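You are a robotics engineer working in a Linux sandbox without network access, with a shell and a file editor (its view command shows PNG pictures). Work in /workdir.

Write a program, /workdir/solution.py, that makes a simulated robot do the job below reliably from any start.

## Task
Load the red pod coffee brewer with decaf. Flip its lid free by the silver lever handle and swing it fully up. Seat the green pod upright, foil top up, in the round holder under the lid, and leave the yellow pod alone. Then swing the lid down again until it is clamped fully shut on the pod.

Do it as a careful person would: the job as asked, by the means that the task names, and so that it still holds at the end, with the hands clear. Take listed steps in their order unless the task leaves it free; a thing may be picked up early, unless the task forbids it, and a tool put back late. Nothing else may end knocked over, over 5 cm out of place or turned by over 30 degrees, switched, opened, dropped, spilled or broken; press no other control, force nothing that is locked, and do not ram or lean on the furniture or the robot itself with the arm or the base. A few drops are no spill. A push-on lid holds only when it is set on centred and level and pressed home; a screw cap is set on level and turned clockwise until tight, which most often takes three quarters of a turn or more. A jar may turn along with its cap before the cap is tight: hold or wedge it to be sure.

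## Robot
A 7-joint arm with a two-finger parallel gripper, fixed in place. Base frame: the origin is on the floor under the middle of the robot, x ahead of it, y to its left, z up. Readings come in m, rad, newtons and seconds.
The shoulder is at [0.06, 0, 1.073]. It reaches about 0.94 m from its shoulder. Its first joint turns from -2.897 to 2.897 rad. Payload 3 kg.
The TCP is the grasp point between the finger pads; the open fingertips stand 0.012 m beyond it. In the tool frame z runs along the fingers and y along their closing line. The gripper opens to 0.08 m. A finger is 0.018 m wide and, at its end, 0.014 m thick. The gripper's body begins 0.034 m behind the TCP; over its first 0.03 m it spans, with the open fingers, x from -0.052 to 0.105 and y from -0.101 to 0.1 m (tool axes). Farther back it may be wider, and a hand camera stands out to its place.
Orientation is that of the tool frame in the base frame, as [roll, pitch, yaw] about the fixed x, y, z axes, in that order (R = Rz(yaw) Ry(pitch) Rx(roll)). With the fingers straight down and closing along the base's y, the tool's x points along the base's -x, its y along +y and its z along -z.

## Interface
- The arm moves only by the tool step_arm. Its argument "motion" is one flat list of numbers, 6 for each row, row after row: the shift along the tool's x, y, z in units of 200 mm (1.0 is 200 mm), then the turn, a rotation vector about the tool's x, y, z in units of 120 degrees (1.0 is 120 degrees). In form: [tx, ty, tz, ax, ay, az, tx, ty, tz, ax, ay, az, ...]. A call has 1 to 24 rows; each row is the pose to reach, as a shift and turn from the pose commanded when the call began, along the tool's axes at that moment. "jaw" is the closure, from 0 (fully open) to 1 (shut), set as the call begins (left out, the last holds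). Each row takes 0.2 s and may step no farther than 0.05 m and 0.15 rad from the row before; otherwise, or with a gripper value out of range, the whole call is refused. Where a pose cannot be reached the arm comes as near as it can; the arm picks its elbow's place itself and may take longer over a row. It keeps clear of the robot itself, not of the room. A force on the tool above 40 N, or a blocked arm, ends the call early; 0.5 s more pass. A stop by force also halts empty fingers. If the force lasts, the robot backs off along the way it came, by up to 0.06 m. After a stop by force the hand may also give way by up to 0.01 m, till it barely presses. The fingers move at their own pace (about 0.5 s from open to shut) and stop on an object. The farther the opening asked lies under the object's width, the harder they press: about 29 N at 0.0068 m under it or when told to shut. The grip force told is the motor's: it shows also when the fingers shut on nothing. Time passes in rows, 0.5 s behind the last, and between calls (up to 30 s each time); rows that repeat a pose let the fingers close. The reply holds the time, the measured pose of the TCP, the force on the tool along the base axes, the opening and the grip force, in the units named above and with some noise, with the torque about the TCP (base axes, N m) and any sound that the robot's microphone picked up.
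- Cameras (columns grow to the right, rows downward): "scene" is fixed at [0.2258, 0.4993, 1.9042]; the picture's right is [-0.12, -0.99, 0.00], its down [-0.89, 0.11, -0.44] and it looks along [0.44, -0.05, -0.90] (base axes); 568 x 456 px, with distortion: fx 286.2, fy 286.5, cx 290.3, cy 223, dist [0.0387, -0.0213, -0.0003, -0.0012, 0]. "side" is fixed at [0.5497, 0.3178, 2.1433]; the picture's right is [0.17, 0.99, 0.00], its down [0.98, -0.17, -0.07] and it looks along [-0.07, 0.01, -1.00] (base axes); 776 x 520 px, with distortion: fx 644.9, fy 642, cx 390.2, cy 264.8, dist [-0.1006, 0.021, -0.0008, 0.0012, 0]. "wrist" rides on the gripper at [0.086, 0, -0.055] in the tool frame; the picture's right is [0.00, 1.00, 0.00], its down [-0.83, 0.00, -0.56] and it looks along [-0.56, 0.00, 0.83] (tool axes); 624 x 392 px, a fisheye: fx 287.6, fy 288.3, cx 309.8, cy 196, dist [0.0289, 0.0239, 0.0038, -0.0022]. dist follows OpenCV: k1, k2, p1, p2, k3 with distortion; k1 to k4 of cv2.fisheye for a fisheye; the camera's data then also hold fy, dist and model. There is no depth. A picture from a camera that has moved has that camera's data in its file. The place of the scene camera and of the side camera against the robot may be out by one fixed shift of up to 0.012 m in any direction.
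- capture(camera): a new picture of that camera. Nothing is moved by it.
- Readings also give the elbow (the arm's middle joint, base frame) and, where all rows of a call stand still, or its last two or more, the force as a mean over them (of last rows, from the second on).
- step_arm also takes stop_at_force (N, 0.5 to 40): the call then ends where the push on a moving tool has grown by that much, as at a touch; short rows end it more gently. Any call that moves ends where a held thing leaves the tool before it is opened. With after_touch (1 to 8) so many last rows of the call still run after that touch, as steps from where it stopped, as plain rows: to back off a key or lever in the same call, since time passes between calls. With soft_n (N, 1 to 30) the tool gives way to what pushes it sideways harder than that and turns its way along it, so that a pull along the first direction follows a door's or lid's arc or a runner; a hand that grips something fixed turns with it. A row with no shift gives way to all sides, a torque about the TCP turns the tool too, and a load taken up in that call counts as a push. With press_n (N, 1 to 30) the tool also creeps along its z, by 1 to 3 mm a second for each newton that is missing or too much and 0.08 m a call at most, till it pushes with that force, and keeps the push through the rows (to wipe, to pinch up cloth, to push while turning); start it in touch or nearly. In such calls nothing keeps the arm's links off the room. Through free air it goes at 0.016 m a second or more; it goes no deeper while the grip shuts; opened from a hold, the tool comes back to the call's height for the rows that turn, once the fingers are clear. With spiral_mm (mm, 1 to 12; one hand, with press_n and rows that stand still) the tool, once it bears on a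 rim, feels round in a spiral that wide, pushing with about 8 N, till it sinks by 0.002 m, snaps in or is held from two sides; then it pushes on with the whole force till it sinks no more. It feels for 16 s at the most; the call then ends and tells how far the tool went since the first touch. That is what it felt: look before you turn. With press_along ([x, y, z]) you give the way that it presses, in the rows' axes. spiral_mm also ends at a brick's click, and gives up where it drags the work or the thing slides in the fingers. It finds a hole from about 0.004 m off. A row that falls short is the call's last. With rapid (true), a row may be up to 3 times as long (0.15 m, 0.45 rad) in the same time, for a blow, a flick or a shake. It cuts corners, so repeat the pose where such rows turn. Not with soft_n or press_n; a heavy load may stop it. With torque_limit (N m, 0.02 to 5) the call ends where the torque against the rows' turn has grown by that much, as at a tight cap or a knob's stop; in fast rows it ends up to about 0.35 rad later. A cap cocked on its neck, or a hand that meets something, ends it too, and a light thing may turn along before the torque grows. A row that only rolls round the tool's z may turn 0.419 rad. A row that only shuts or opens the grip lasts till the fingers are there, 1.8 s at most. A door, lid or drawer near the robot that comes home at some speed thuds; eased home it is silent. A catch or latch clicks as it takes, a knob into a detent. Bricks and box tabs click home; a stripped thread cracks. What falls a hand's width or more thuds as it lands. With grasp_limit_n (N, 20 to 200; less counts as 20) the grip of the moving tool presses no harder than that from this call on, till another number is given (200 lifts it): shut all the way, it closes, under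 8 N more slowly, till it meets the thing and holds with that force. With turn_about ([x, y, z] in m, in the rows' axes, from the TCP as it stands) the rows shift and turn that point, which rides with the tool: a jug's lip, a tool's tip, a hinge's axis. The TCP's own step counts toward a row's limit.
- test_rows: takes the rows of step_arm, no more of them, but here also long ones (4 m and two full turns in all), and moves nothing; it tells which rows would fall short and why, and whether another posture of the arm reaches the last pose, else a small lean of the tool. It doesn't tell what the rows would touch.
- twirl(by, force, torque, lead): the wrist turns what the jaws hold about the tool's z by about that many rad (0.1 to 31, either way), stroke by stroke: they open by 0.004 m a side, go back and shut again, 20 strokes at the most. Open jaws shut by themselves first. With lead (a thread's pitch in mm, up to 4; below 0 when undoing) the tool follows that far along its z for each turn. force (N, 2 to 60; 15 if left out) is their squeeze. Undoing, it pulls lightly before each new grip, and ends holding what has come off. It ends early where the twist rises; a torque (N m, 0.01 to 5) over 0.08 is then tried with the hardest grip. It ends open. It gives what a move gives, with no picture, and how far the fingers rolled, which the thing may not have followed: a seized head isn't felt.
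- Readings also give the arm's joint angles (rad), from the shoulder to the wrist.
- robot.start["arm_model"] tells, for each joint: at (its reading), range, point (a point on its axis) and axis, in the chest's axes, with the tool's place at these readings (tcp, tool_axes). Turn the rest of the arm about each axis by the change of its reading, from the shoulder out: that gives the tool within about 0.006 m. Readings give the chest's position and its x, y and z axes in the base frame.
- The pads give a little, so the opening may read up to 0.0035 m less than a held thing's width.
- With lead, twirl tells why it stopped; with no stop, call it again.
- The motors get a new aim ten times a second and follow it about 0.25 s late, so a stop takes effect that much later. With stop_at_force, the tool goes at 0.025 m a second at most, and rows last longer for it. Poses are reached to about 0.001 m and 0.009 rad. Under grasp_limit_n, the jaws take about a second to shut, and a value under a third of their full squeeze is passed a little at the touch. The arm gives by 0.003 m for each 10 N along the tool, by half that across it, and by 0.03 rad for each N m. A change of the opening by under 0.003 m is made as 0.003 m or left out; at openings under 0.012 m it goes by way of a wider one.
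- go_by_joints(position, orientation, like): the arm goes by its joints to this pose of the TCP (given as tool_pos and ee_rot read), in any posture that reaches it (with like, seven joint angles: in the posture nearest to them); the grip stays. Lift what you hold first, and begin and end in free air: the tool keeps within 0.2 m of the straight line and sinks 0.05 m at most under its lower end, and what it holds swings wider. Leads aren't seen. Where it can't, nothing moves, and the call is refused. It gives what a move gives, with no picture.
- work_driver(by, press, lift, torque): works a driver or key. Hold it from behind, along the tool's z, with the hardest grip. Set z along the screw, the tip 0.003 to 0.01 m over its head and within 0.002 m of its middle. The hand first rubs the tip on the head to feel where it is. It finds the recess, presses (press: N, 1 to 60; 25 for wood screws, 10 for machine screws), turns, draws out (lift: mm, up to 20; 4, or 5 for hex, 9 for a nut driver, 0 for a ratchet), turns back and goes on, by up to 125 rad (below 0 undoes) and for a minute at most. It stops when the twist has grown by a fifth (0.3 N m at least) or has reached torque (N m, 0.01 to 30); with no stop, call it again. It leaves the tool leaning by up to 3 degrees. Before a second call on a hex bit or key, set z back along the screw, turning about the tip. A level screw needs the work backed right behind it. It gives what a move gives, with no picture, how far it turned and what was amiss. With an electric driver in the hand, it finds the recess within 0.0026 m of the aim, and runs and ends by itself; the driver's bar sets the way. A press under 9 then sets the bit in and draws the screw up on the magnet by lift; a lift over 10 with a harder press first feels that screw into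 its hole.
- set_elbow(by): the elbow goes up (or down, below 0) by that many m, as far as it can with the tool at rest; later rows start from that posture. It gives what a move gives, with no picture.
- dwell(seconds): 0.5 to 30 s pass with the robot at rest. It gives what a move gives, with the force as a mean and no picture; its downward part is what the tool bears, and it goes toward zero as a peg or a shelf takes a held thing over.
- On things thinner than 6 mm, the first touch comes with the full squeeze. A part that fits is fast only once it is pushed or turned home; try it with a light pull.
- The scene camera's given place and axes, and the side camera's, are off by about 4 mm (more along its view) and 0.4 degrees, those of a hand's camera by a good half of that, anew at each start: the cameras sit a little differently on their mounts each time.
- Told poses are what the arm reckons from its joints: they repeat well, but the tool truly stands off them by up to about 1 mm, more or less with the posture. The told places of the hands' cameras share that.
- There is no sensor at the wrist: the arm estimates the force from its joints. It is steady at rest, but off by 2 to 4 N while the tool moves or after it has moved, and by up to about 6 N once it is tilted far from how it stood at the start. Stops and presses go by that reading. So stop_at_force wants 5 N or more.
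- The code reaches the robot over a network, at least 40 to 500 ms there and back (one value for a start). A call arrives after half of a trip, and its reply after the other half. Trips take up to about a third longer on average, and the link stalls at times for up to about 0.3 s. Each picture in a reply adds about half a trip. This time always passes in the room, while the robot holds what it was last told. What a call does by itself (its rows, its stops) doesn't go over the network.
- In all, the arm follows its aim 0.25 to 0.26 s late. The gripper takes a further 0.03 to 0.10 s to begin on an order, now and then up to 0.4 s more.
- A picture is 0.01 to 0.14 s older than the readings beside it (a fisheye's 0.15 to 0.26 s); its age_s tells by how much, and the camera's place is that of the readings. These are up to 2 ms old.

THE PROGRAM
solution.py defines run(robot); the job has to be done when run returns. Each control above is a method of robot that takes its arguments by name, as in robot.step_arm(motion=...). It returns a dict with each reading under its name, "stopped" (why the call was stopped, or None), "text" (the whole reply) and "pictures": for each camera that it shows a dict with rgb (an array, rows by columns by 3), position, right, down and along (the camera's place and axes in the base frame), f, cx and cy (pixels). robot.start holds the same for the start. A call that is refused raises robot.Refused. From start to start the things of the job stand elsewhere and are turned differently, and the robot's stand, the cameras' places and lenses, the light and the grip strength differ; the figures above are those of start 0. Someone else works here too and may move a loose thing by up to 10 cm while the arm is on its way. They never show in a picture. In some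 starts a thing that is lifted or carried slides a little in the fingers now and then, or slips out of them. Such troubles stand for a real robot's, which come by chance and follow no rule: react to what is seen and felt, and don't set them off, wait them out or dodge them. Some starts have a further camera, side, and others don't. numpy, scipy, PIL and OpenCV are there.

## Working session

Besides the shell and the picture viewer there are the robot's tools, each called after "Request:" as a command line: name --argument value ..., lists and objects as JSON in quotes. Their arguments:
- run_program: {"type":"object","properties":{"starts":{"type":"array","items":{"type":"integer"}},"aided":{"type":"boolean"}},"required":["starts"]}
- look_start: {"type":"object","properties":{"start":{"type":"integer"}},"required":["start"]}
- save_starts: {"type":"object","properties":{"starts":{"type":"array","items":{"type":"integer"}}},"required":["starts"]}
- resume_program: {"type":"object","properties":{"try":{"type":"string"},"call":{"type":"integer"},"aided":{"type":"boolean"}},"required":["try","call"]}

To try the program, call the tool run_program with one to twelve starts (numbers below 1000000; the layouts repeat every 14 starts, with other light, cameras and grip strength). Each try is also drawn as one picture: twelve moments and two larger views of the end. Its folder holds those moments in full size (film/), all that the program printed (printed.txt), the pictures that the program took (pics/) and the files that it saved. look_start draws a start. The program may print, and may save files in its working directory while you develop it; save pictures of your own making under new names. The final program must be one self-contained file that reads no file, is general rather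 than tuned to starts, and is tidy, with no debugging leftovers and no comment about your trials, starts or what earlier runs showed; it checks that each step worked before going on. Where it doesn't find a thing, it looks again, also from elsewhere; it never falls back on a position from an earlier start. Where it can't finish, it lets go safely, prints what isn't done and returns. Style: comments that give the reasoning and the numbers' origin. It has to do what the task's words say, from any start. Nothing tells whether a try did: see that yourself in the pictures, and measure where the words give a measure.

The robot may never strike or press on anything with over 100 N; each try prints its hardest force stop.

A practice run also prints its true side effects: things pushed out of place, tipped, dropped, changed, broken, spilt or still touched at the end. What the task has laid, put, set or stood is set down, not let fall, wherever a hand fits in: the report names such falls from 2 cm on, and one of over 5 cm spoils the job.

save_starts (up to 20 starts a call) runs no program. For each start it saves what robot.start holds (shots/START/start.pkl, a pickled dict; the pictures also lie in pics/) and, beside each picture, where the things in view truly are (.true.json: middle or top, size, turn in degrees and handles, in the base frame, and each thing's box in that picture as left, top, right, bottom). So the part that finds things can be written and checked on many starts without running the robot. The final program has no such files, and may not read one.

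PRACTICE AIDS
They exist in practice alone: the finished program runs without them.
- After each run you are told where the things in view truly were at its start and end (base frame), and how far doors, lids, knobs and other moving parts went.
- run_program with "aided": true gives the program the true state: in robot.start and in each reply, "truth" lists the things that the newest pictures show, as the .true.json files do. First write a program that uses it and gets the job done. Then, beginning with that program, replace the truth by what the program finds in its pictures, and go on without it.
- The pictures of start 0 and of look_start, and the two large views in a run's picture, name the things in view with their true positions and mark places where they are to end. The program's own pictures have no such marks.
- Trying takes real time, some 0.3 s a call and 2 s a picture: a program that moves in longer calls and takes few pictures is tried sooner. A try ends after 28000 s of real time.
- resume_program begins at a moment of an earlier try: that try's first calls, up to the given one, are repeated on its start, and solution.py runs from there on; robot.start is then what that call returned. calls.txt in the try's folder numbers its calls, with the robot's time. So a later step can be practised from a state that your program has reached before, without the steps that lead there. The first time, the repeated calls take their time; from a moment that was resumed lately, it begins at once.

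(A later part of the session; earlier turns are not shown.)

Request:
run_program --starts '[0,1,3,4,7,8]' --aided true

```text
start 0: the program ran to its end; ended at 145 s after 69 calls; force stops 0; side effects: none; picture: runs/022_start0/film.png
truly, at the start (base frame, m): brewer lid middle [0.625, 0.378, 1.213], turned to -0.0 degrees (shut 0.0, open 95.0); decaf pod middle [0.473, 0.422, 0.92], turned -50.0 degrees; brewer pod holder top [0.63, 0.383, 1.179], turned -45.0 degrees; back window middle [0.638, 0.005, 1.315], slid to 0.0 (shut 0.0, open 0.36); back window lock middle [0.631, -0.001, 1.573], turned to 0.0 degrees (shut 0.0, open 100.0)
truly, at the end (base frame, m): brewer lid middle [0.625, 0.378, 1.213], turned to -0.0 degrees (shut 0.0, open 95.0); decaf pod middle [0.632, 0.383, 1.201], turned 3.0 degrees; brewer pod holder top [0.63, 0.383, 1.179], turned -45.0 degrees; back window middle [0.638, 0.005, 1.315], slid to 0.0 (shut 0.0, open 0.36); large cup button middle [0.745, 0.455, 1.214], slid to -0.0 (shut 0.0, open 0.004); small cup button middle [0.702, 0.497, 1.214], slid to -0.0 (shut 0.0, open 0.004); back window lock middle [0.631, -0.001, 1.573], turned to 0.0 degrees (shut 0.0, open 100.0); pod coffee brewer middle [0.696, 0.448, 1.055], turned -45.0 degrees
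truly, parts that move: brewer lid turns from 0 (shut) to 95 (open) degrees: -0 at the start, -0 to 95 on the way, -0 at the end; back window slides from 0 (shut) to 360 (open) mm: 0 at the start, 0 to 0 on the way, 0 at the end; back window lock turns from 0 (shut) to 100 (open) degrees: 0 at the start, 0 to 0 on the way, 0 at the end; small cup button slides from 0 (shut) to 4 (open) mm: -0 at the start, -0 to -0 on the way, -0 at the end; large cup button slides from 0 (shut) to 4 (open) mm: -0 at the start, -0 to -0 on the way, -0 at the end
The lid is up, at 94.3 degrees.
HARNESS cock 123.88781971045722
The pod is seated, 0.8 mm off centre.
The lid is shut, at 0.0 degrees.
The brewer is loaded with the decaf pod and shut.

start 1: the program ran to its end; ended at 190 s after 84 calls; force stops 0; side effects: none; picture: runs/022_start1/film.png
truly, at the start (base frame, m): brewer lid middle [0.696, 0.378, 1.213], turned to -0.0 degrees (shut 0.0, open 95.0); decaf pod middle [0.383, 0.288, 0.92], turned 47.0 degrees
truly, at the end (base frame, m): brewer lid middle [0.696, 0.378, 1.213], turned to -0.0 degrees (shut 0.0, open 95.0); decaf pod middle [0.703, 0.383, 1.201], turned 35.0 degrees; back window middle [0.709, 0.005, 1.315], slid to 0.0 (shut 0.0, open 0.36); back window lock middle [0.702, -0.001, 1.573], turned to 0.0 degrees (shut 0.0, open 100.0); small cup button middle [0.773, 0.497, 1.214], slid to -0.0 (shut 0.0, open 0.004); large cup button middle [0.815, 0.455, 1.214], slid to -0.0 (shut 0.0, open 0.004); pod coffee brewer middle [0.766, 0.448, 1.055], turned -45.0 degrees
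truly, parts that move: brewer lid turns from 0 (shut) to 95 (open) degrees: -0 at the start, -0 to 95 on the way, -0 at the end; back window slides from 0 (shut) to 360 (open) mm: 0 at the start, 0 to 0 on the way, 0 at the end; back window lock turns from 0 (shut) to 100 (open) degrees: 0 at the start, 0 to 0 on the way, 0 at the end; small cup button slides from 0 (shut) to 4 (open) mm: -0 at the start, -0 to -0 on the way, -0 at the end; large cup button slides from 0 (shut) to 4 (open) mm: -0 at the start, -0 to -0 on the way, -0 at the end; corner drawer slides from 0 (shut) to 368 (open) mm: 0 at the start, 0 to 0 on the way, 0 at the end
The lid is up, at 94.2 degrees.
HARNESS cock 142.2443116845937
The pod leans by 47 degrees.
The pod is seated, 0.3 mm off centre.
The lid is shut, at -0.1 degrees.
The brewer is loaded with the decaf pod and shut.

start 3: the program ran to its end; ended at 192 s after 85 calls; force stops 0; side effects: none; picture: runs/022_start3/film.png
truly, at the start (base frame, m): brewer lid middle [0.59, 0.413, 1.213], turned to -0.0 degrees (shut 0.0, open 95.0); decaf pod middle [0.332, 0.315, 0.92], turned 34.0 degrees; brewer pod holder top [0.595, 0.418, 1.179], turned -45.0 degrees
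truly, at the end (base frame, m): brewer lid middle [0.59, 0.413, 1.213], turned to -0.0 degrees (shut 0.0, open 95.0); decaf pod middle [0.596, 0.417, 1.201], turned 54.0 degrees; brewer pod holder top [0.595, 0.418, 1.179], turned -45.0 degrees; large cup button middle [0.709, 0.49, 1.214], slid to -0.0 (shut 0.0, open 0.004); small cup button middle [0.667, 0.533, 1.214], slid to -0.0 (shut 0.0, open 0.004); back window middle [0.603, 0.04, 1.315], slid to 0.0 (shut 0.0, open 0.36); back window lock middle [0.596, 0.034, 1.573], turned to 0.0 degrees (shut 0.0, open 100.0); pod coffee brewer middle [0.66, 0.484, 1.055], turned -45.0 degrees
truly, parts that move: brewer lid turns from 0 (shut) to 95 (open) degrees: -0 at the start, -0 to 95 on the way, -0 at the end; back window slides from 0 (shut) to 360 (open) mm: 0 at the start, 0 to 0 on the way, 0 at the end; back window lock turns from 0 (shut) to 100 (open) degrees: 0 at the start, 0 to 0 on the way, 0 at the end; small cup button slides from 0 (shut) to 4 (open) mm: -0 at the start, -0 to -0 on the way, -0 at the end; large cup button slides from 0 (shut) to 4 (open) mm: -0 at the start, -0 to -0 on the way, -0 at the end
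The lid is up, at 95.1 degrees.
HARNESS cock -119.26130793970538
The pod leans by 32 degrees.
The pod is seated, 1.8 mm off centre.
The lid is shut, at 0.1 degrees.
The brewer is loaded with the decaf pod and shut.

start 4: the program ran to its end; ended at 197 s after 88 calls; force stops 0; side effects: none; picture: runs/022_start4/film.png
truly, at the start (base frame, m): brewer lid middle [0.625, 0.378, 1.213], turned to -0.0 degrees (shut 0.0, open 95.0); decaf pod middle [0.348, 0.286, 0.92], turned -97.0 degrees; brewer pod holder top [0.63, 0.383, 1.179], turned -45.0 degrees; back window lock middle [0.631, -0.001, 1.573], turned to 0.0 degrees (shut 0.0, open 100.0); back window middle [0.638, 0.005, 1.315], slid to 0.0 (shut 0.0, open 0.36)
truly, at the end (base frame, m): brewer lid middle [0.625, 0.378, 1.213], turned to -0.0 degrees (shut 0.0, open 95.0); decaf pod middle [0.63, 0.383, 1.201], turned -43.0 degrees; brewer pod holder top [0.63, 0.383, 1.179], turned -45.0 degrees; back window middle [0.638, 0.005, 1.315], slid to 0.0 (shut 0.0, open 0.36); small cup button middle [0.702, 0.497, 1.214], slid to -0.0 (shut 0.0, open 0.004); large cup button middle [0.745, 0.455, 1.214], slid to -0.0 (shut 0.0, open 0.004); back window lock middle [0.631, -0.001, 1.573], turned to 0.0 degrees (shut 0.0, open 100.0); pod coffee brewer middle [0.696, 0.448, 1.055], turned -45.0 degrees
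truly, parts that move: brewer lid turns from 0 (shut) to 95 (open) degrees: -0 at the start, -0 to 95 on the way, -0 at the end; back window lock turns from 0 (shut) to 100 (open) degrees: 0 at the start, 0 to 0 on the way, 0 at the end; back window slides from 0 (shut) to 360 (open) mm: 0 at the start, 0 to 0 on the way, 0 at the end; small cup button slides from 0 (shut) to 4 (open) mm: -0 at the start, -0 to -0 on the way, -0 at the end; large cup button slides from 0 (shut) to 4 (open) mm: -0 at the start, -0 to -0 on the way, -0 at the end
The lid is up, at 94.6 degrees.
HARNESS cock 20.62751183434591
The pod leans by 42 degrees.
The pod is not as it was seen before.
The pod is seated, 1.4 mm off centre.
The lid is shut, at 0.3 degrees.
The brewer is loaded with the decaf pod and shut.

start 7: the program ran to its end; ended at 145 s after 69 calls; force stops 0; side effects: none; picture: runs/022_start7/film.png
truly, at the start (base frame, m): brewer lid middle [0.696, 0.166, 1.213], turned to -0.0 degrees (shut 0.0, open 95.0); decaf pod middle [0.462, 0.127, 0.92], turned 136.0 degrees; brewer pod holder top [0.701, 0.17, 1.179], turned -45.0 degrees
truly, at the end (base frame, m): brewer lid middle [0.696, 0.166, 1.213], turned to -0.0 degrees (shut 0.0, open 95.0); decaf pod middle [0.702, 0.171, 1.201], turned 130.0 degrees; brewer pod holder top [0.701, 0.17, 1.179], turned -45.0 degrees; small cup button middle [0.773, 0.285, 1.214], slid to -0.0 (shut 0.0, open 0.004); large cup button middle [0.815, 0.243, 1.214], slid to -0.0 (shut 0.0, open 0.004); back window middle [0.709, -0.207, 1.315], slid to 0.0 (shut 0.0, open 0.36); pod coffee brewer middle [0.766, 0.236, 1.055], turned -45.0 degrees
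truly, parts that move: brewer lid turns from 0 (shut) to 95 (open) degrees: -0 at the start, -0 to 95 on the way, -0 at the end; small cup button slides from 0 (shut) to 4 (open) mm: -0 at the start, -0 to -0 on the way, -0 at the end; back window slides from 0 (shut) to 360 (open) mm: 0 at the start, 0 to 0 on the way, 0 at the end; large cup button slides from 0 (shut) to 4 (open) mm: -0 at the start, -0 to -0 on the way, -0 at the end; corner drawer slides from 0 (shut) to 368 (open) mm: 0 at the start, 0 to 0 on the way, 0 at the end
The lid is up, at 94.9 degrees.
HARNESS cock -24.625943440525106
The pod is seated, 1.0 mm off centre.
The lid is shut, at 0.4 degrees.
The brewer is loaded with the decaf pod and shut.

start 8: the program ran to its end; ended at 90 s after 40 calls; force stops 0; side effects: none; picture: runs/022_start8/film.png
truly, at the start (base frame, m): brewer lid middle [0.59, 0.413, 1.213], turned to -0.0 degrees (shut 0.0, open 95.0); decaf pod middle [0.305, 0.436, 0.92], turned 4.0 degrees; brewer pod holder top [0.595, 0.418, 1.179], turned -45.0 degrees
truly, at the end (base frame, m): brewer lid middle [0.643, 0.466, 1.307], turned to 95.0 degrees (shut 0.0, open 95.0); decaf pod middle [0.596, 0.416, 1.207], turned 17.0 degrees; brewer pod holder top [0.595, 0.418, 1.179], turned -45.0 degrees; small cup button middle [0.667, 0.532, 1.214], slid to -0.0 (shut 0.0, open 0.004); large cup button middle [0.709, 0.49, 1.214], slid to -0.0 (shut 0.0, open 0.004); pod coffee brewer middle [0.66, 0.483, 1.055], turned -45.0 degrees; back window middle [0.603, 0.04, 1.315], slid to 0.0 (shut 0.0, open 0.36); brewer water tank middle [0.754, 0.577, 1.032], turned -45.0 degrees; sugar jar lid middle [0.491, 0.704, 1.055], turned -135.0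 degrees
truly, parts that move: brewer lid turns from 0 (shut) to 95 (open) degrees: -0 at the start, -0 to 95 on the way, 95 at the end; back window slides from 0 (shut) to 360 (open) mm: 0 at the start, 0 to 0 on the way, 0 at the end; small cup button slides from 0 (shut) to 4 (open) mm: -0 at the start, -0 to -0 on the way, -0 at the end; large cup button slides from 0 (shut) to 4 (open) mm: -0 at the start, -0 to -0 on the way, -0 at the end
The lid is up, at 95.0 degrees.
HARNESS cock -157.67035686521226
The pod leans by 33 degrees.
Not done: seating the green pod, shutting the lid (there is no room for the hand at the pod).
```

```bash
cd /workdir; ls; ls dev; wc -l dev/main.py; cat dev/main.py | sed -n 1,420p
```

```text
dev
pics
runs
shots
solution.py
start0
bar.py
base.py
carve.py
data.py
e1.py
e2.py
e3.py
e4.py
harness.py
kin.py
lg.sh
lib.py
lifts.py
main.py
main_v1.py
main_v2.py
mk.sh
mont.py
p1.py
shape.py
t1.py
t10.py
t11.py
t12.py
t13.py
t14.py
t15.py
t16.py
t17.py
t18.py
t19.py
t2.py
t20.py
t21.py
t22.py
t23.py
t24.py
t25.py
t26.py
t27.py
t28.py
t29.py
t3.py
t30.py
t31.py
t4.py
t5.py
t6.py
t7.py
t8.py
t9.py
tail.py
zoom.py
959 dev/main.py
"""Load the red pod brewer with the green (decaf) pod.

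1. Find the brewer by its red silhouette, then measure it from four close views.
2. Take the silver handle and swing the lid up about its hinge, to the stop.
3. Find the green foil, carry the pod to the holder, lower it to the touch and look that it
   sits. A pod that was moved, slid in the fingers or fell is found and taken again.
4. Swing the lid down by the handle until the catch takes, and look that it is shut.

Lengths are in m, angles in degrees unless marked. All is planned in the brewer's frame: the
origin is on the worktop under the holder, x runs to the brewer's back, y to the left, z up.
The sizes of the brewer, the pods and the hand were measured in calibrated pictures.
"""
import copy
from collections import namedtuple

import cv2
import numpy as np
from scipy.optimize import least_squares
from scipy.spatial.transform import Rotation as Rot

UP = np.array([0.0, 0.0, 1.0])


class Trouble(Exception):
    """The job cannot go on safely."""


# ---------------------------------------------------------------------------------- shapes

def unit(v):
    return v / np.linalg.norm(v, axis=-1, keepdims=True)


def turn(axes, *angles):
    return Rot.from_euler(axes, angles if len(angles) > 1 else angles[0], degrees=True).as_matrix()


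def ring(front, back, half_width, z, squareness=2):
    """Points round a level superellipse: squareness 2 is an ellipse, more is boxier."""
    t = np.linspace(0, 2 * np.pi, 32, endpoint=False)
    c, s = (np.sign(f) * abs(f) ** (2 / squareness) for f in (np.cos(t), np.sin(t)))
    return np.c_[(front + back + (back - front) * c) / 2, half_width * s, np.full(len(t), z)]


def disc(radius, z):
    return ring(-radius, radius, radius, z)


def block(low, high, spacing=1.0):
    """A grid of points that fills a box; with the default spacing, just its corners."""
    ticks = [np.linspace(a, b, int(np.ceil((b - a) / spacing)) + 1) for a, b in zip(low, high)]
    return np.stack(np.meshgrid(*ticks), -1).reshape(-1, 3)


# The brewer, as convex solids: drip tray, column, head and the plate that bears the buttons.
BODY = [np.r_[ring(-0.067, 0.186, 0.088, 0, 3.5), ring(-0.067, 0.186, 0.088, 0.025, 3.5)],
        np.r_[ring(0.046, 0.182, 0.082, 0.02, 5), ring(0.046, 0.182, 0.082, 0.2, 5)],
        np.r_[ring(-0.051, 0.078, 0.077, 0.198, 3.5), ring(-0.054, 0.194, 0.088, 0.28, 3.5)],
        block((0.078, -0.08, 0.28), (0.178, 0.08, 0.308))]
MIDDLE = np.array([0.05, 0, 0.2])  # about the centroid of its silhouette
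BUTTONS = [np.r_[disc(0.009, 0.3096), disc(0.009, 0.3156)] + (0.1326, y, 0) for y in (-0.03, 0.03)]
LID = np.r_[block((-0.055, -0.067, 0.279), (0.0717, 0.067, 0.3247)),
            block((-0.052, -0.0694, 0.32), (0.0717, 0.0694, 0.3247)),
            block((-0.051, -0.0684, 0.32), (0.0707, 0.0684, 0.3269)),
            block((-0.049, -0.0664, 0.32), (0.0687, 0.0664, 0.3277))]  # with its rounded edge
HINGE = np.array([0.074, 0, 0.326])
BAR = np.array([-0.084, 0, 0.3])  # middle of the handle's bar, lid shut
BAR_WIDTH = 0.0116
ROD = np.r_[disc(BAR_WIDTH / 2, -0.045), disc(BAR_WIDTH / 2, 0.045)] @ turn('X', 90) + BAR
LID_OPEN = 95
HOLDER_RIM = disc(0.0311, 0.2993)
HOLDER_FLOOR = 0.281
WORKTOP = 0.9  # the usual height of a worktop: only a first guess, the fit measures it

# A pod, from the middle of its foil.
POD_HEIGHT = 0.041
POD_RADIUS = 0.0235
FOIL = disc(0.0226, 0)
CUP = np.r_[disc(0.017, -0.042), disc(0.0214, -0.004)]
POD = np.r_[disc(0.017, -0.042), disc(0.0222, 0)]  # the thin flange hardly shows from the side
LYING = 80  # lean of a pod on its side: 90 less the taper from flange to foot

# How a pod can rest: foil's height, lean, whether that is known exactly, and the x and y range.
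COUNTER = (-0.42, -0.22), (0.2, 0.42)
TRAY = (-0.07, -0.09), (0.04, 0.09)
DECK = (-0.06, -0.09), (0.06, 0.09)
STANDING = [(POD_HEIGHT, 0, True, COUNTER), (0.025 + POD_HEIGHT, 0, False, TRAY),
            (HOLDER_FLOOR + POD_HEIGHT, 0, False, DECK)]
FALLEN = [(POD_RADIUS, LYING, True, COUNTER), (0, 180, True, COUNTER),
          (0.025 + POD_RADIUS, LYING, False, TRAY), (0.305, LYING, False, DECK),
          (0.325, 35, False, DECK)]

# What the hand must keep out of while the lid is up, as boxes.
WINDOW = -0.17
KEEP_OUT = [((-9, -9, -9), (9, 9, 0)),                      # worktop
            ((-9, -9, -9), (9, WINDOW, 9)),                 # window side of the corner
            ((0.14, -9, 0), (9, 9, 0.2)),                   # cord and plug along the wall
            ((0.07, 0.19, 0), (9, 0.35, 0.2)),              # sugar jar
            ((-0.067, -0.088, 0), (0.2, 0.088, 0.025)),     # drip tray
            ((0.046, -0.088, 0), (0.3, 0.088, 0.28)),       # column and tank
            ((-0.056, -0.088, 0.195), (0.2, 0.088, 0.28)),  # head
            ((-0.03, -0.03, 0.28), (0.03, 0.03, 0.3)),      # holder
            ((0.06, -0.088, 0.28), (0.2, 0.088, 0.5)),      # raised lid, buttons behind it
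            ((0.032, 0.06, 0.35), (0.1, 0.07, 0.46)),       # the lid's side and front walls
            ((0.032, -0.07, 0.35), (0.1, -0.06, 0.46)),
            ((0.04, -0.07, 0.44), (0.1, 0.07, 0.46))]

# Openings. For the handle, the inner finger has to fit between the bar and the lid.
FOR_HANDLE, OFF_HANDLE, FOR_POD, OFF_POD = 0.024, 0.036, 0.068, 0.062
GRIP_N = 20  # the gentlest squeeze there is: the pod is a thin cup

# The hand as points in the tool frame: a pad when shut; fingers, links, palm, camera and wrist.
PAD = block((-0.0088, -0.0002, -0.004), (0.0088, 0.009, 0.011))
FINGER = np.r_[block((-0.009, 0.034, -0.012), (0.009, 0.048, 0.012), 0.02),
               block((-0.012, 0.04, -0.034), (0.012, 0.07, -0.014), 0.02)]
HAND = np.r_[FINGER, FINGER * (1, -1, 1),
             block((-0.032, -0.101, -0.1), (0.032, 0.101, -0.034), 0.03),
             block((-0.052, -0.025, -0.08), (0.105, 0.025, -0.034), 0.025),
             block((-0.045, -0.045, -0.27), (0.045, 0.045, -0.1), 0.045)]

TILT_RANGE = (-35, 30)  # beyond these, palm or camera reach the worktop before the pod does
GRIP_DEPTH = 0.001  # of the TCP under the foil: the thin flange has to lie well inside the pads
HOVER = 0.065  # so high over a grasp, a held pod passes over a standing one
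CRUISE = 0.36  # height for turning the hand, where the wrist is well bent
FRONT = -0.17  # from this x on the hand can rise past the brewer's head at any heading


def attitude(heading, tilt, roll=0):
    """Fingers down, leant by tilt towards the heading; without roll the camera trails."""
    return turn('ZY', heading, -tilt) @ np.diag([-1.0, 1, -1]) @ turn('Z', roll)


def pose(x, y, z, heading, tilt, roll=0):
    return np.array([x, y, z], float), attitude(heading, tilt, roll)


def with_lid(points, angle):
    """Where points of the shut lid are when it is raised by this angle."""
    return (points - HINGE) @ turn('Y', angle).T + HINGE


# Three rolls and two tilts let the fit tell the camera's mounting error from the brewer's place.
BREWER_VIEWS = [pose(-0.06, 0, 0.45, 0, 10), pose(-0.07, 0.02, 0.44, 0, 12, -70),
                pose(-0.07, -0.02, 0.44, 0, 12, 90), pose(-0.12, 0, 0.41, 0, 45, 90)]
# These are clear of the lid at every angle.
LID_VIEWS = [pose(-0.12, 0, 0.5, 0, 20, 90), pose(-0.11, -0.02, 0.54, 0, 20, 90)]
HOLDER_VIEW = (-0.045, 0, 0.425), 0, 15  # position, heading, tilt
# The worktop from three sides, because the fingers, the brewer and the jar hide parts of it.
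COUNTER_VIEWS = [((-0.22, 0.15, 0.36), 0, -10), ((-0.18, 0.22, 0.38), -90, 0),
                 ((-0.2, 0.03, 0.38), 80, -10)]
EASY_REACH = 0.68  # from shoulder to holder, level; farther out those views straighten the elbow


# ---------------------------------------------------------------------------------- seeing

class View:
    """A picture with its camera. Each colour is a mask, and a level that falls across its edge;
    the levels are linear in the channels, so that blur does not shift an edge."""

    def __init__(self, picture):
        self.eye = np.array(picture['position'], float)
        self.axes = np.array([picture[k] for k in ('right', 'down', 'along')], float)
        self.focal = np.array([picture['f'], picture.get('fy', picture['f'])])
        self.centre = np.array([picture['cx'], picture['cy']])
        self.dist = np.array(picture.get('dist', [0] * 5), float)
        self.fisheye = picture.get('model') == 'fisheye'
        r, g, b = cv2.split(cv2.GaussianBlur(picture['rgb'].astype(np.float32), (0, 0), 0.8))
        total = r + g + b + 20  # the 20 keeps the grain of dark areas from counting as colour
        # Greys lie within 0.03 of 0. The brewer has 0.3 to 0.5 and the green foil -0.4, but both
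        # are glossy: under glare they keep as little as 0.12 and -0.07.
        hue = (r + b - 2 * g) / total
        # A pod's cup is only 0.03 warmer than the worktop, less than a colour cast can make,
        # so its warmth is taken against the median of its surroundings.
        coded = np.clip(128 + 500 * (g - b) / total, 0, 255).round().astype(np.uint8)
        warmth = g - b - total * (cv2.medianBlur(coded, 201).astype(np.float32) - 128) / 500
        bright = np.percentile(total, 90)
        colours = {'red': (hue > 0.1, 0.5 * r - g),
                   'not red': (hue < 0.18, g - 0.5 * r),
                   'cream': (cv2.blur(warmth, (3, 3)) > 0.008 * (total + bright), warmth),
                   'green': ((hue < -0.055) & (g > 0.95 * r), g - r),
                   'yellow': (((r - b) / total > 0.26) & (g > 0.55 * r), r - b),
                   'dark': (total < 0.35 * bright, -g),
                   'pale': ((hue < 0.1) & (g > 0.3 * np.percentile(g, 90)), g)}
        self.colours = {k: (mask.astype(np.uint8), level) for k, (mask, level) in colours.items()}

    def within(self, place, mount=np.zeros(6)):
        """This view in the frame at place (x, y, z, yaw), with the camera's mounting error
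        (shift, and turn in rad, along its own axes) put right."""
        view, frame = copy.copy(self), turn('Z', place[3])
        view.eye = (self.eye + mount[:3] @ self.axes - place[:3]) @ frame
        view.axes = Rot.from_rotvec(mount[3:]).as_matrix().T @ self.axes @ frame
        return view

    def project(self, points):
        x, y, z = ((np.atleast_2d(points) - self.eye) @ self.axes.T).T
        k = self.dist
        if self.fisheye:
            r = np.hypot(x, y) + 1e-12
            t = np.arctan2(r, z)
            scale = t * np.polyval([*k[3::-1], 1], t * t) / r
            flat = np.c_[x * scale, y * scale]
        else:
            a, b = x / z, y / z
            q = a * a + b * b
            scale = np.polyval([k[4], k[1], k[0], 1], q)
            flat = np.c_[a * scale + 2 * k[2] * a * b + k[3] * (q + 2 * a * a),
                         b * scale + 2 * k[3] * a * b + k[2] * (q + 2 * b * b)]
        return flat * self.focal + self.centre

    def ray(self, pixel):
        flat = np.zeros(2)
        for _ in range(8):
            t = np.linalg.norm(flat) if self.fisheye else 0
            ray = np.r_[flat * np.sinc(t / np.pi), np.cos(t)] @ self.axes
            flat += (pixel - self.project(self.eye + ray)[0]) / self.focal
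        return ray

    def blobs(self, colour, least_area):
        """Convex outline and central ray of each patch of a colour that lies below the camera."""
        mask = cv2.morphologyEx(self.colours[colour][0], cv2.MORPH_CLOSE, np.ones((5, 5), np.uint8))
        for patch in cv2.findContours(mask, cv2.RETR_EXTERNAL, cv2.CHAIN_APPROX_SIMPLE)[0]:
            hull = cv2.convexHull(patch).astype(np.float32)
            m = cv2.moments(hull)
            if m['m00'] >= least_area:
                ray = self.ray(np.array([m['m10'], m['m01']]) / m['m00'])
                if ray[2] < -0.1:
                    yield hull, ray

    def red_overlap(self, solids, covers=()):
        """Intersection over union of the red of the picture and the solids' silhouette, less
        the covers in front of them."""
        red = self.colours['red'][0]
        drawn = np.zeros_like(red)
        for solid, value in [(s, 1) for s in solids] + [(s, 0) for s in covers]:
            if (unit(solid - self.eye) @ self.axes[2]).min() > 0.3:  # else far out of the picture
                corners = np.round(16 * self.project(solid)).astype(np.int32)
                cv2.fillConvexPoly(drawn, cv2.convexHull(corners), value, shift=4)
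        return cv2.countNonZero(drawn & red) / (cv2.countNonZero(drawn | red) + 1)


OUTLINE_POINTS = 64


def outline(eye, solid):
    """Points spread evenly along a convex solid's outline, as weights of its corners."""
    rays = solid - eye
    ahead = unit(rays.mean(0))
    side = unit(np.cross(ahead, np.eye(3)[np.argmin(abs(ahead))]))
    flat = rays @ np.c_[side, np.cross(ahead, side)] / (rays @ ahead)[:, None]
    hull = cv2.convexHull(flat.astype(np.float32), returnPoints=False).ravel()
    hull = np.r_[hull, hull[0]]
    length = np.r_[0, np.cumsum(np.linalg.norm(np.diff(flat[hull], axis=0), axis=1))]
    spots = np.linspace(0, length[-1], OUTLINE_POINTS, endpoint=False)
    corner, share = np.divmod(np.interp(spots, length, np.arange(len(hull))), 1)
    picks = np.eye(len(solid))[hull]
    corner, share = corner.astype(int), share[:, None]
    return picks[corner] * (1 - share) + picks[corner + 1] * share


def find_edges(view, solid, colour, reach):
    """Search across the outline, within reach pixels, for the place where the colour ends."""
    weights = outline(view.eye, solid)
    pixels = view.project(weights @ solid)
    outward = unit(np.roll(pixels, -1, 0) - np.roll(pixels, 1, 0))[:, ::-1] * (1, -1)
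    steps = np.arange(-reach - 3, reach + 3.1, 0.5)
    spots = (pixels[:, None] + steps[:, None] * outward[:, None]).astype(np.float32)
    mask, level = (cv2.remap(m, spots, None, cv2.INTER_LINEAR, borderMode=cv2.BORDER_REPLICATE)
                   for m in view.colours[colour])
    # At an edge the colour is there 3 px inside and gone 3 px outside, and the level falls most.
    ends = (mask[:, :-12] > mask[:, 12:]) & ((spots >= 0) & (
        spots < view.colours[colour][0].shape[::-1])).all((1, 2))[:, None]
    fall = level[:, 4:-8] - level[:, 8:-4]
    best = np.clip(np.argmax(fall * ends, 1), 1, fall.shape[1] - 2)
    row = np.arange(len(best))
    before, peak, after = (fall[row, best + k] for k in (-1, 0, 1))
    found = ends[row, best] & (peak > 3) & (peak >= before) & (peak > after)
    shift = steps[best + 6] + 0.25 * (before - after) / np.where(found, before - 2 * peak + after, 1)
    return weights[found], outward[found], (pixels + shift[:, None] * outward)[found]


def fit_outlines(model, guess, spread, reaches):
    """Adjust the numbers of a model, which gives (view, solid, colour) for each part, until the
    outlines lie on the pictures' edges. spread is how far each guess may be out. Also returns,
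    for each part, the share of its outline that has an edge within 1.5 px."""
    guess = values = np.array(guess, float)
    for reach in reaches:
        edges = [find_edges(*part, reach) for part in model(values)]

        def gaps(x):
            return [((view.project(weights @ solid) - seen) * outward).sum(1)
                    for (view, solid, _), (weights, outward, seen) in zip(model(x), edges)]

        def misfit(x):
            # Far edges count less. The half is there because neighbours share their errors.
            gap = np.concatenate(gaps(x))
            return np.r_[0.5 * gap / (1 + (4 * gap / reach) ** 2) ** 0.25, (x - guess) / spread]

        values = least_squares(misfit, values, x_scale=spread, max_nfev=12).x
    return values, np.array([(abs(gap) < 1.5).sum() / OUTLINE_POINTS for gap in gaps(values)])


def brewer_overlap(views, place):
    return np.mean([view.within(place).red_overlap(BODY + [LID]) for view in views])


def fit_silhouette(views, place, steps):
    """Shift and turn the brewer, in ever finer steps, while its silhouettes match better."""
    best = brewer_overlap(views, place)
    for step in steps:
        moves = np.diag([step, step, step, 600 * step])  # a turn that shifts its ends as far
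        moves = np.r_[moves, -moves]
        for _ in range(15):
            scores = [brewer_overlap(views, place + move) for move in moves]
            if max(scores) <= best:
                break
            best, place = max(scores), place + moves[np.argmax(scores)]
    return best, place


def spot_brewer(views):
    """The brewer's rough place in the base frame, or None. It is tried behind every large red
    patch, with its front turned more or less to the robot."""
    guesses = []
    for view in views:
        for _, ray in view.blobs('red', 400):
            middle = view.eye + ray * (WORKTOP + MIDDLE[2] - view.eye[2]) / ray[2]
            bearing = np.degrees(np.arctan2(middle[1], middle[0]))
            if 0.3 < np.hypot(*middle[:2]) < 1.2:
                guesses += [np.r_[middle - turn('Z', yaw) @ MIDDLE, yaw]
                            for yaw in bearing + np.array([-60, -30, 0, 30, 60])]
    guesses.sort(key=lambda place: -brewer_overlap(views, place))
    fits = [fit_silhouette(views, place, (0.02, 0.01)) for place in guesses[:3]]
    if fits:
        place = max(fits, key=lambda fit: fit[0])[1]
        if max(brewer_overlap([view], place) for view in views) > 0.5:
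            return place
    return None


class Pod(namedtuple('Pod', 'top axis')):
    """The middle of a pod's foil, and the direction from its foot to its foil."""

    @property
    def lean(self):
        return np.degrees(np.arccos(np.clip(self.axis[2], -1, 1)))

    @property
    def facing(self):
        return np.degrees(np.arctan2(self.axis[1], self.axis[0]))

    @property
    def upright(self):
        return self.lean < 12

    def across(self, heading):
        """The sine of its lean towards a pad of a hand with this heading."""
        return abs(self.axis @ turn('Z', heading)[:, 1])

    def grip(self, heading):
        """Where the TCP takes it: by the flange; by the cup if it is askew or on its foil."""
        depth = GRIP_DEPTH + 0.015 * self.across(heading)
        return np.maximum(self.top - depth * self.axis, (-9, -9, POD_RADIUS))

    def agrees(self, other):
        return np.linalg.norm(self.top - other.top) < 0.015 and self.axis @ other.axis > 0.97


def find_pods(view, colour, solid, rests):
    """Pods whose foil, or whole body, shows in this colour; the likeliest first. Each patch is
    compared with every way that a pod can rest, and must then have the right edge over half
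    the way round."""
    guesses, fits = [], []
    for hull, ray in view.blobs(colour, 60):
        for height, lean, exact, (low, high) in rests:
            matches = []
            for facing in range(0, 360, 15) if lean % 180 else [0]:
                axes = turn('ZY', facing, lean)
                middle = axes @ solid.mean(0)
                distance = (height + middle[2] - view.eye[2]) / ray[2]
                top = view.eye + distance * ray - middle
                hidden = solid is FOIL and axes[:, 2] @ ray > -0.1
                if distance > 0 and not hidden and (low < top[:2]).all() and (top[:2] < high).all():
                    rim = cv2.convexHull(view.project(solid @ axes.T + top).astype(np.float32))
                    both = cv2.intersectConvexConvex(hull, rim)[0]
                    either = cv2.contourArea(hull) + cv2.contourArea(rim) - both
                    matches.append((both / either, top, axes, exact))
            guesses += sorted(matches, key=lambda guess: guess[0])[-1:]
    for match, top, axes, exact in sorted(guesses, key=lambda guess: -guess[0])[:4]:
        if match > 0.6:
            height, tip = (0.0007, 0.02) if exact else (0.004, 0.15)
            x, shares = fit_outlines(
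                lambda x: [(view, Rot.from_rotvec(x[3:]).apply(solid @ axes.T) + x[:3], colour)],
                np.r_[top, 0, 0, 0], np.array([0.02, 0.02, height, tip, tip, 0.3]), (9, 5, 3))
            pod = Pod(x[:3], Rot.from_rotvec(x[3:]).apply(axes[:, 2]))
            if shares[0] > 0.5:
                # A slanted view cannot tell two leans apart; standing is the likelier.
                fits.append((shares[0] + match + 0.15 * pod.upright, pod))
    return [pod for _, pod in sorted(fits, key=lambda fit: -fit[0])]


# ---------------------------------------------------------------------------------- moving

def rows_along(start, way, step=0.035, angle=0.13):
    """Poses from start through the way's poses, at most step (m) and angle (rad) apart."""
    rows = []
    for (p, a), (q, b) in zip([start] + way, way):
        twist = Rot.from_matrix(a.T @ b).as_rotvec()
        n = int(np.ceil(max(np.linalg.norm(q - p) / step, np.linalg.norm(twist) / angle, 1)))
        rows += [(p + (q - p) * f, a @ Rot.from_rotvec(twist * f).as_matrix())
                 for f in np.arange(1, n + 1) / n]
    return rows


def wrist_heading(heading):
    """The same heading, in the range through which the last joint can turn the hand."""
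    return (heading + 135) % 360 - 135


class Arm:
    """The robot, with poses (position, axes) in the frame at self.place (x, y, z, yaw)."""
```

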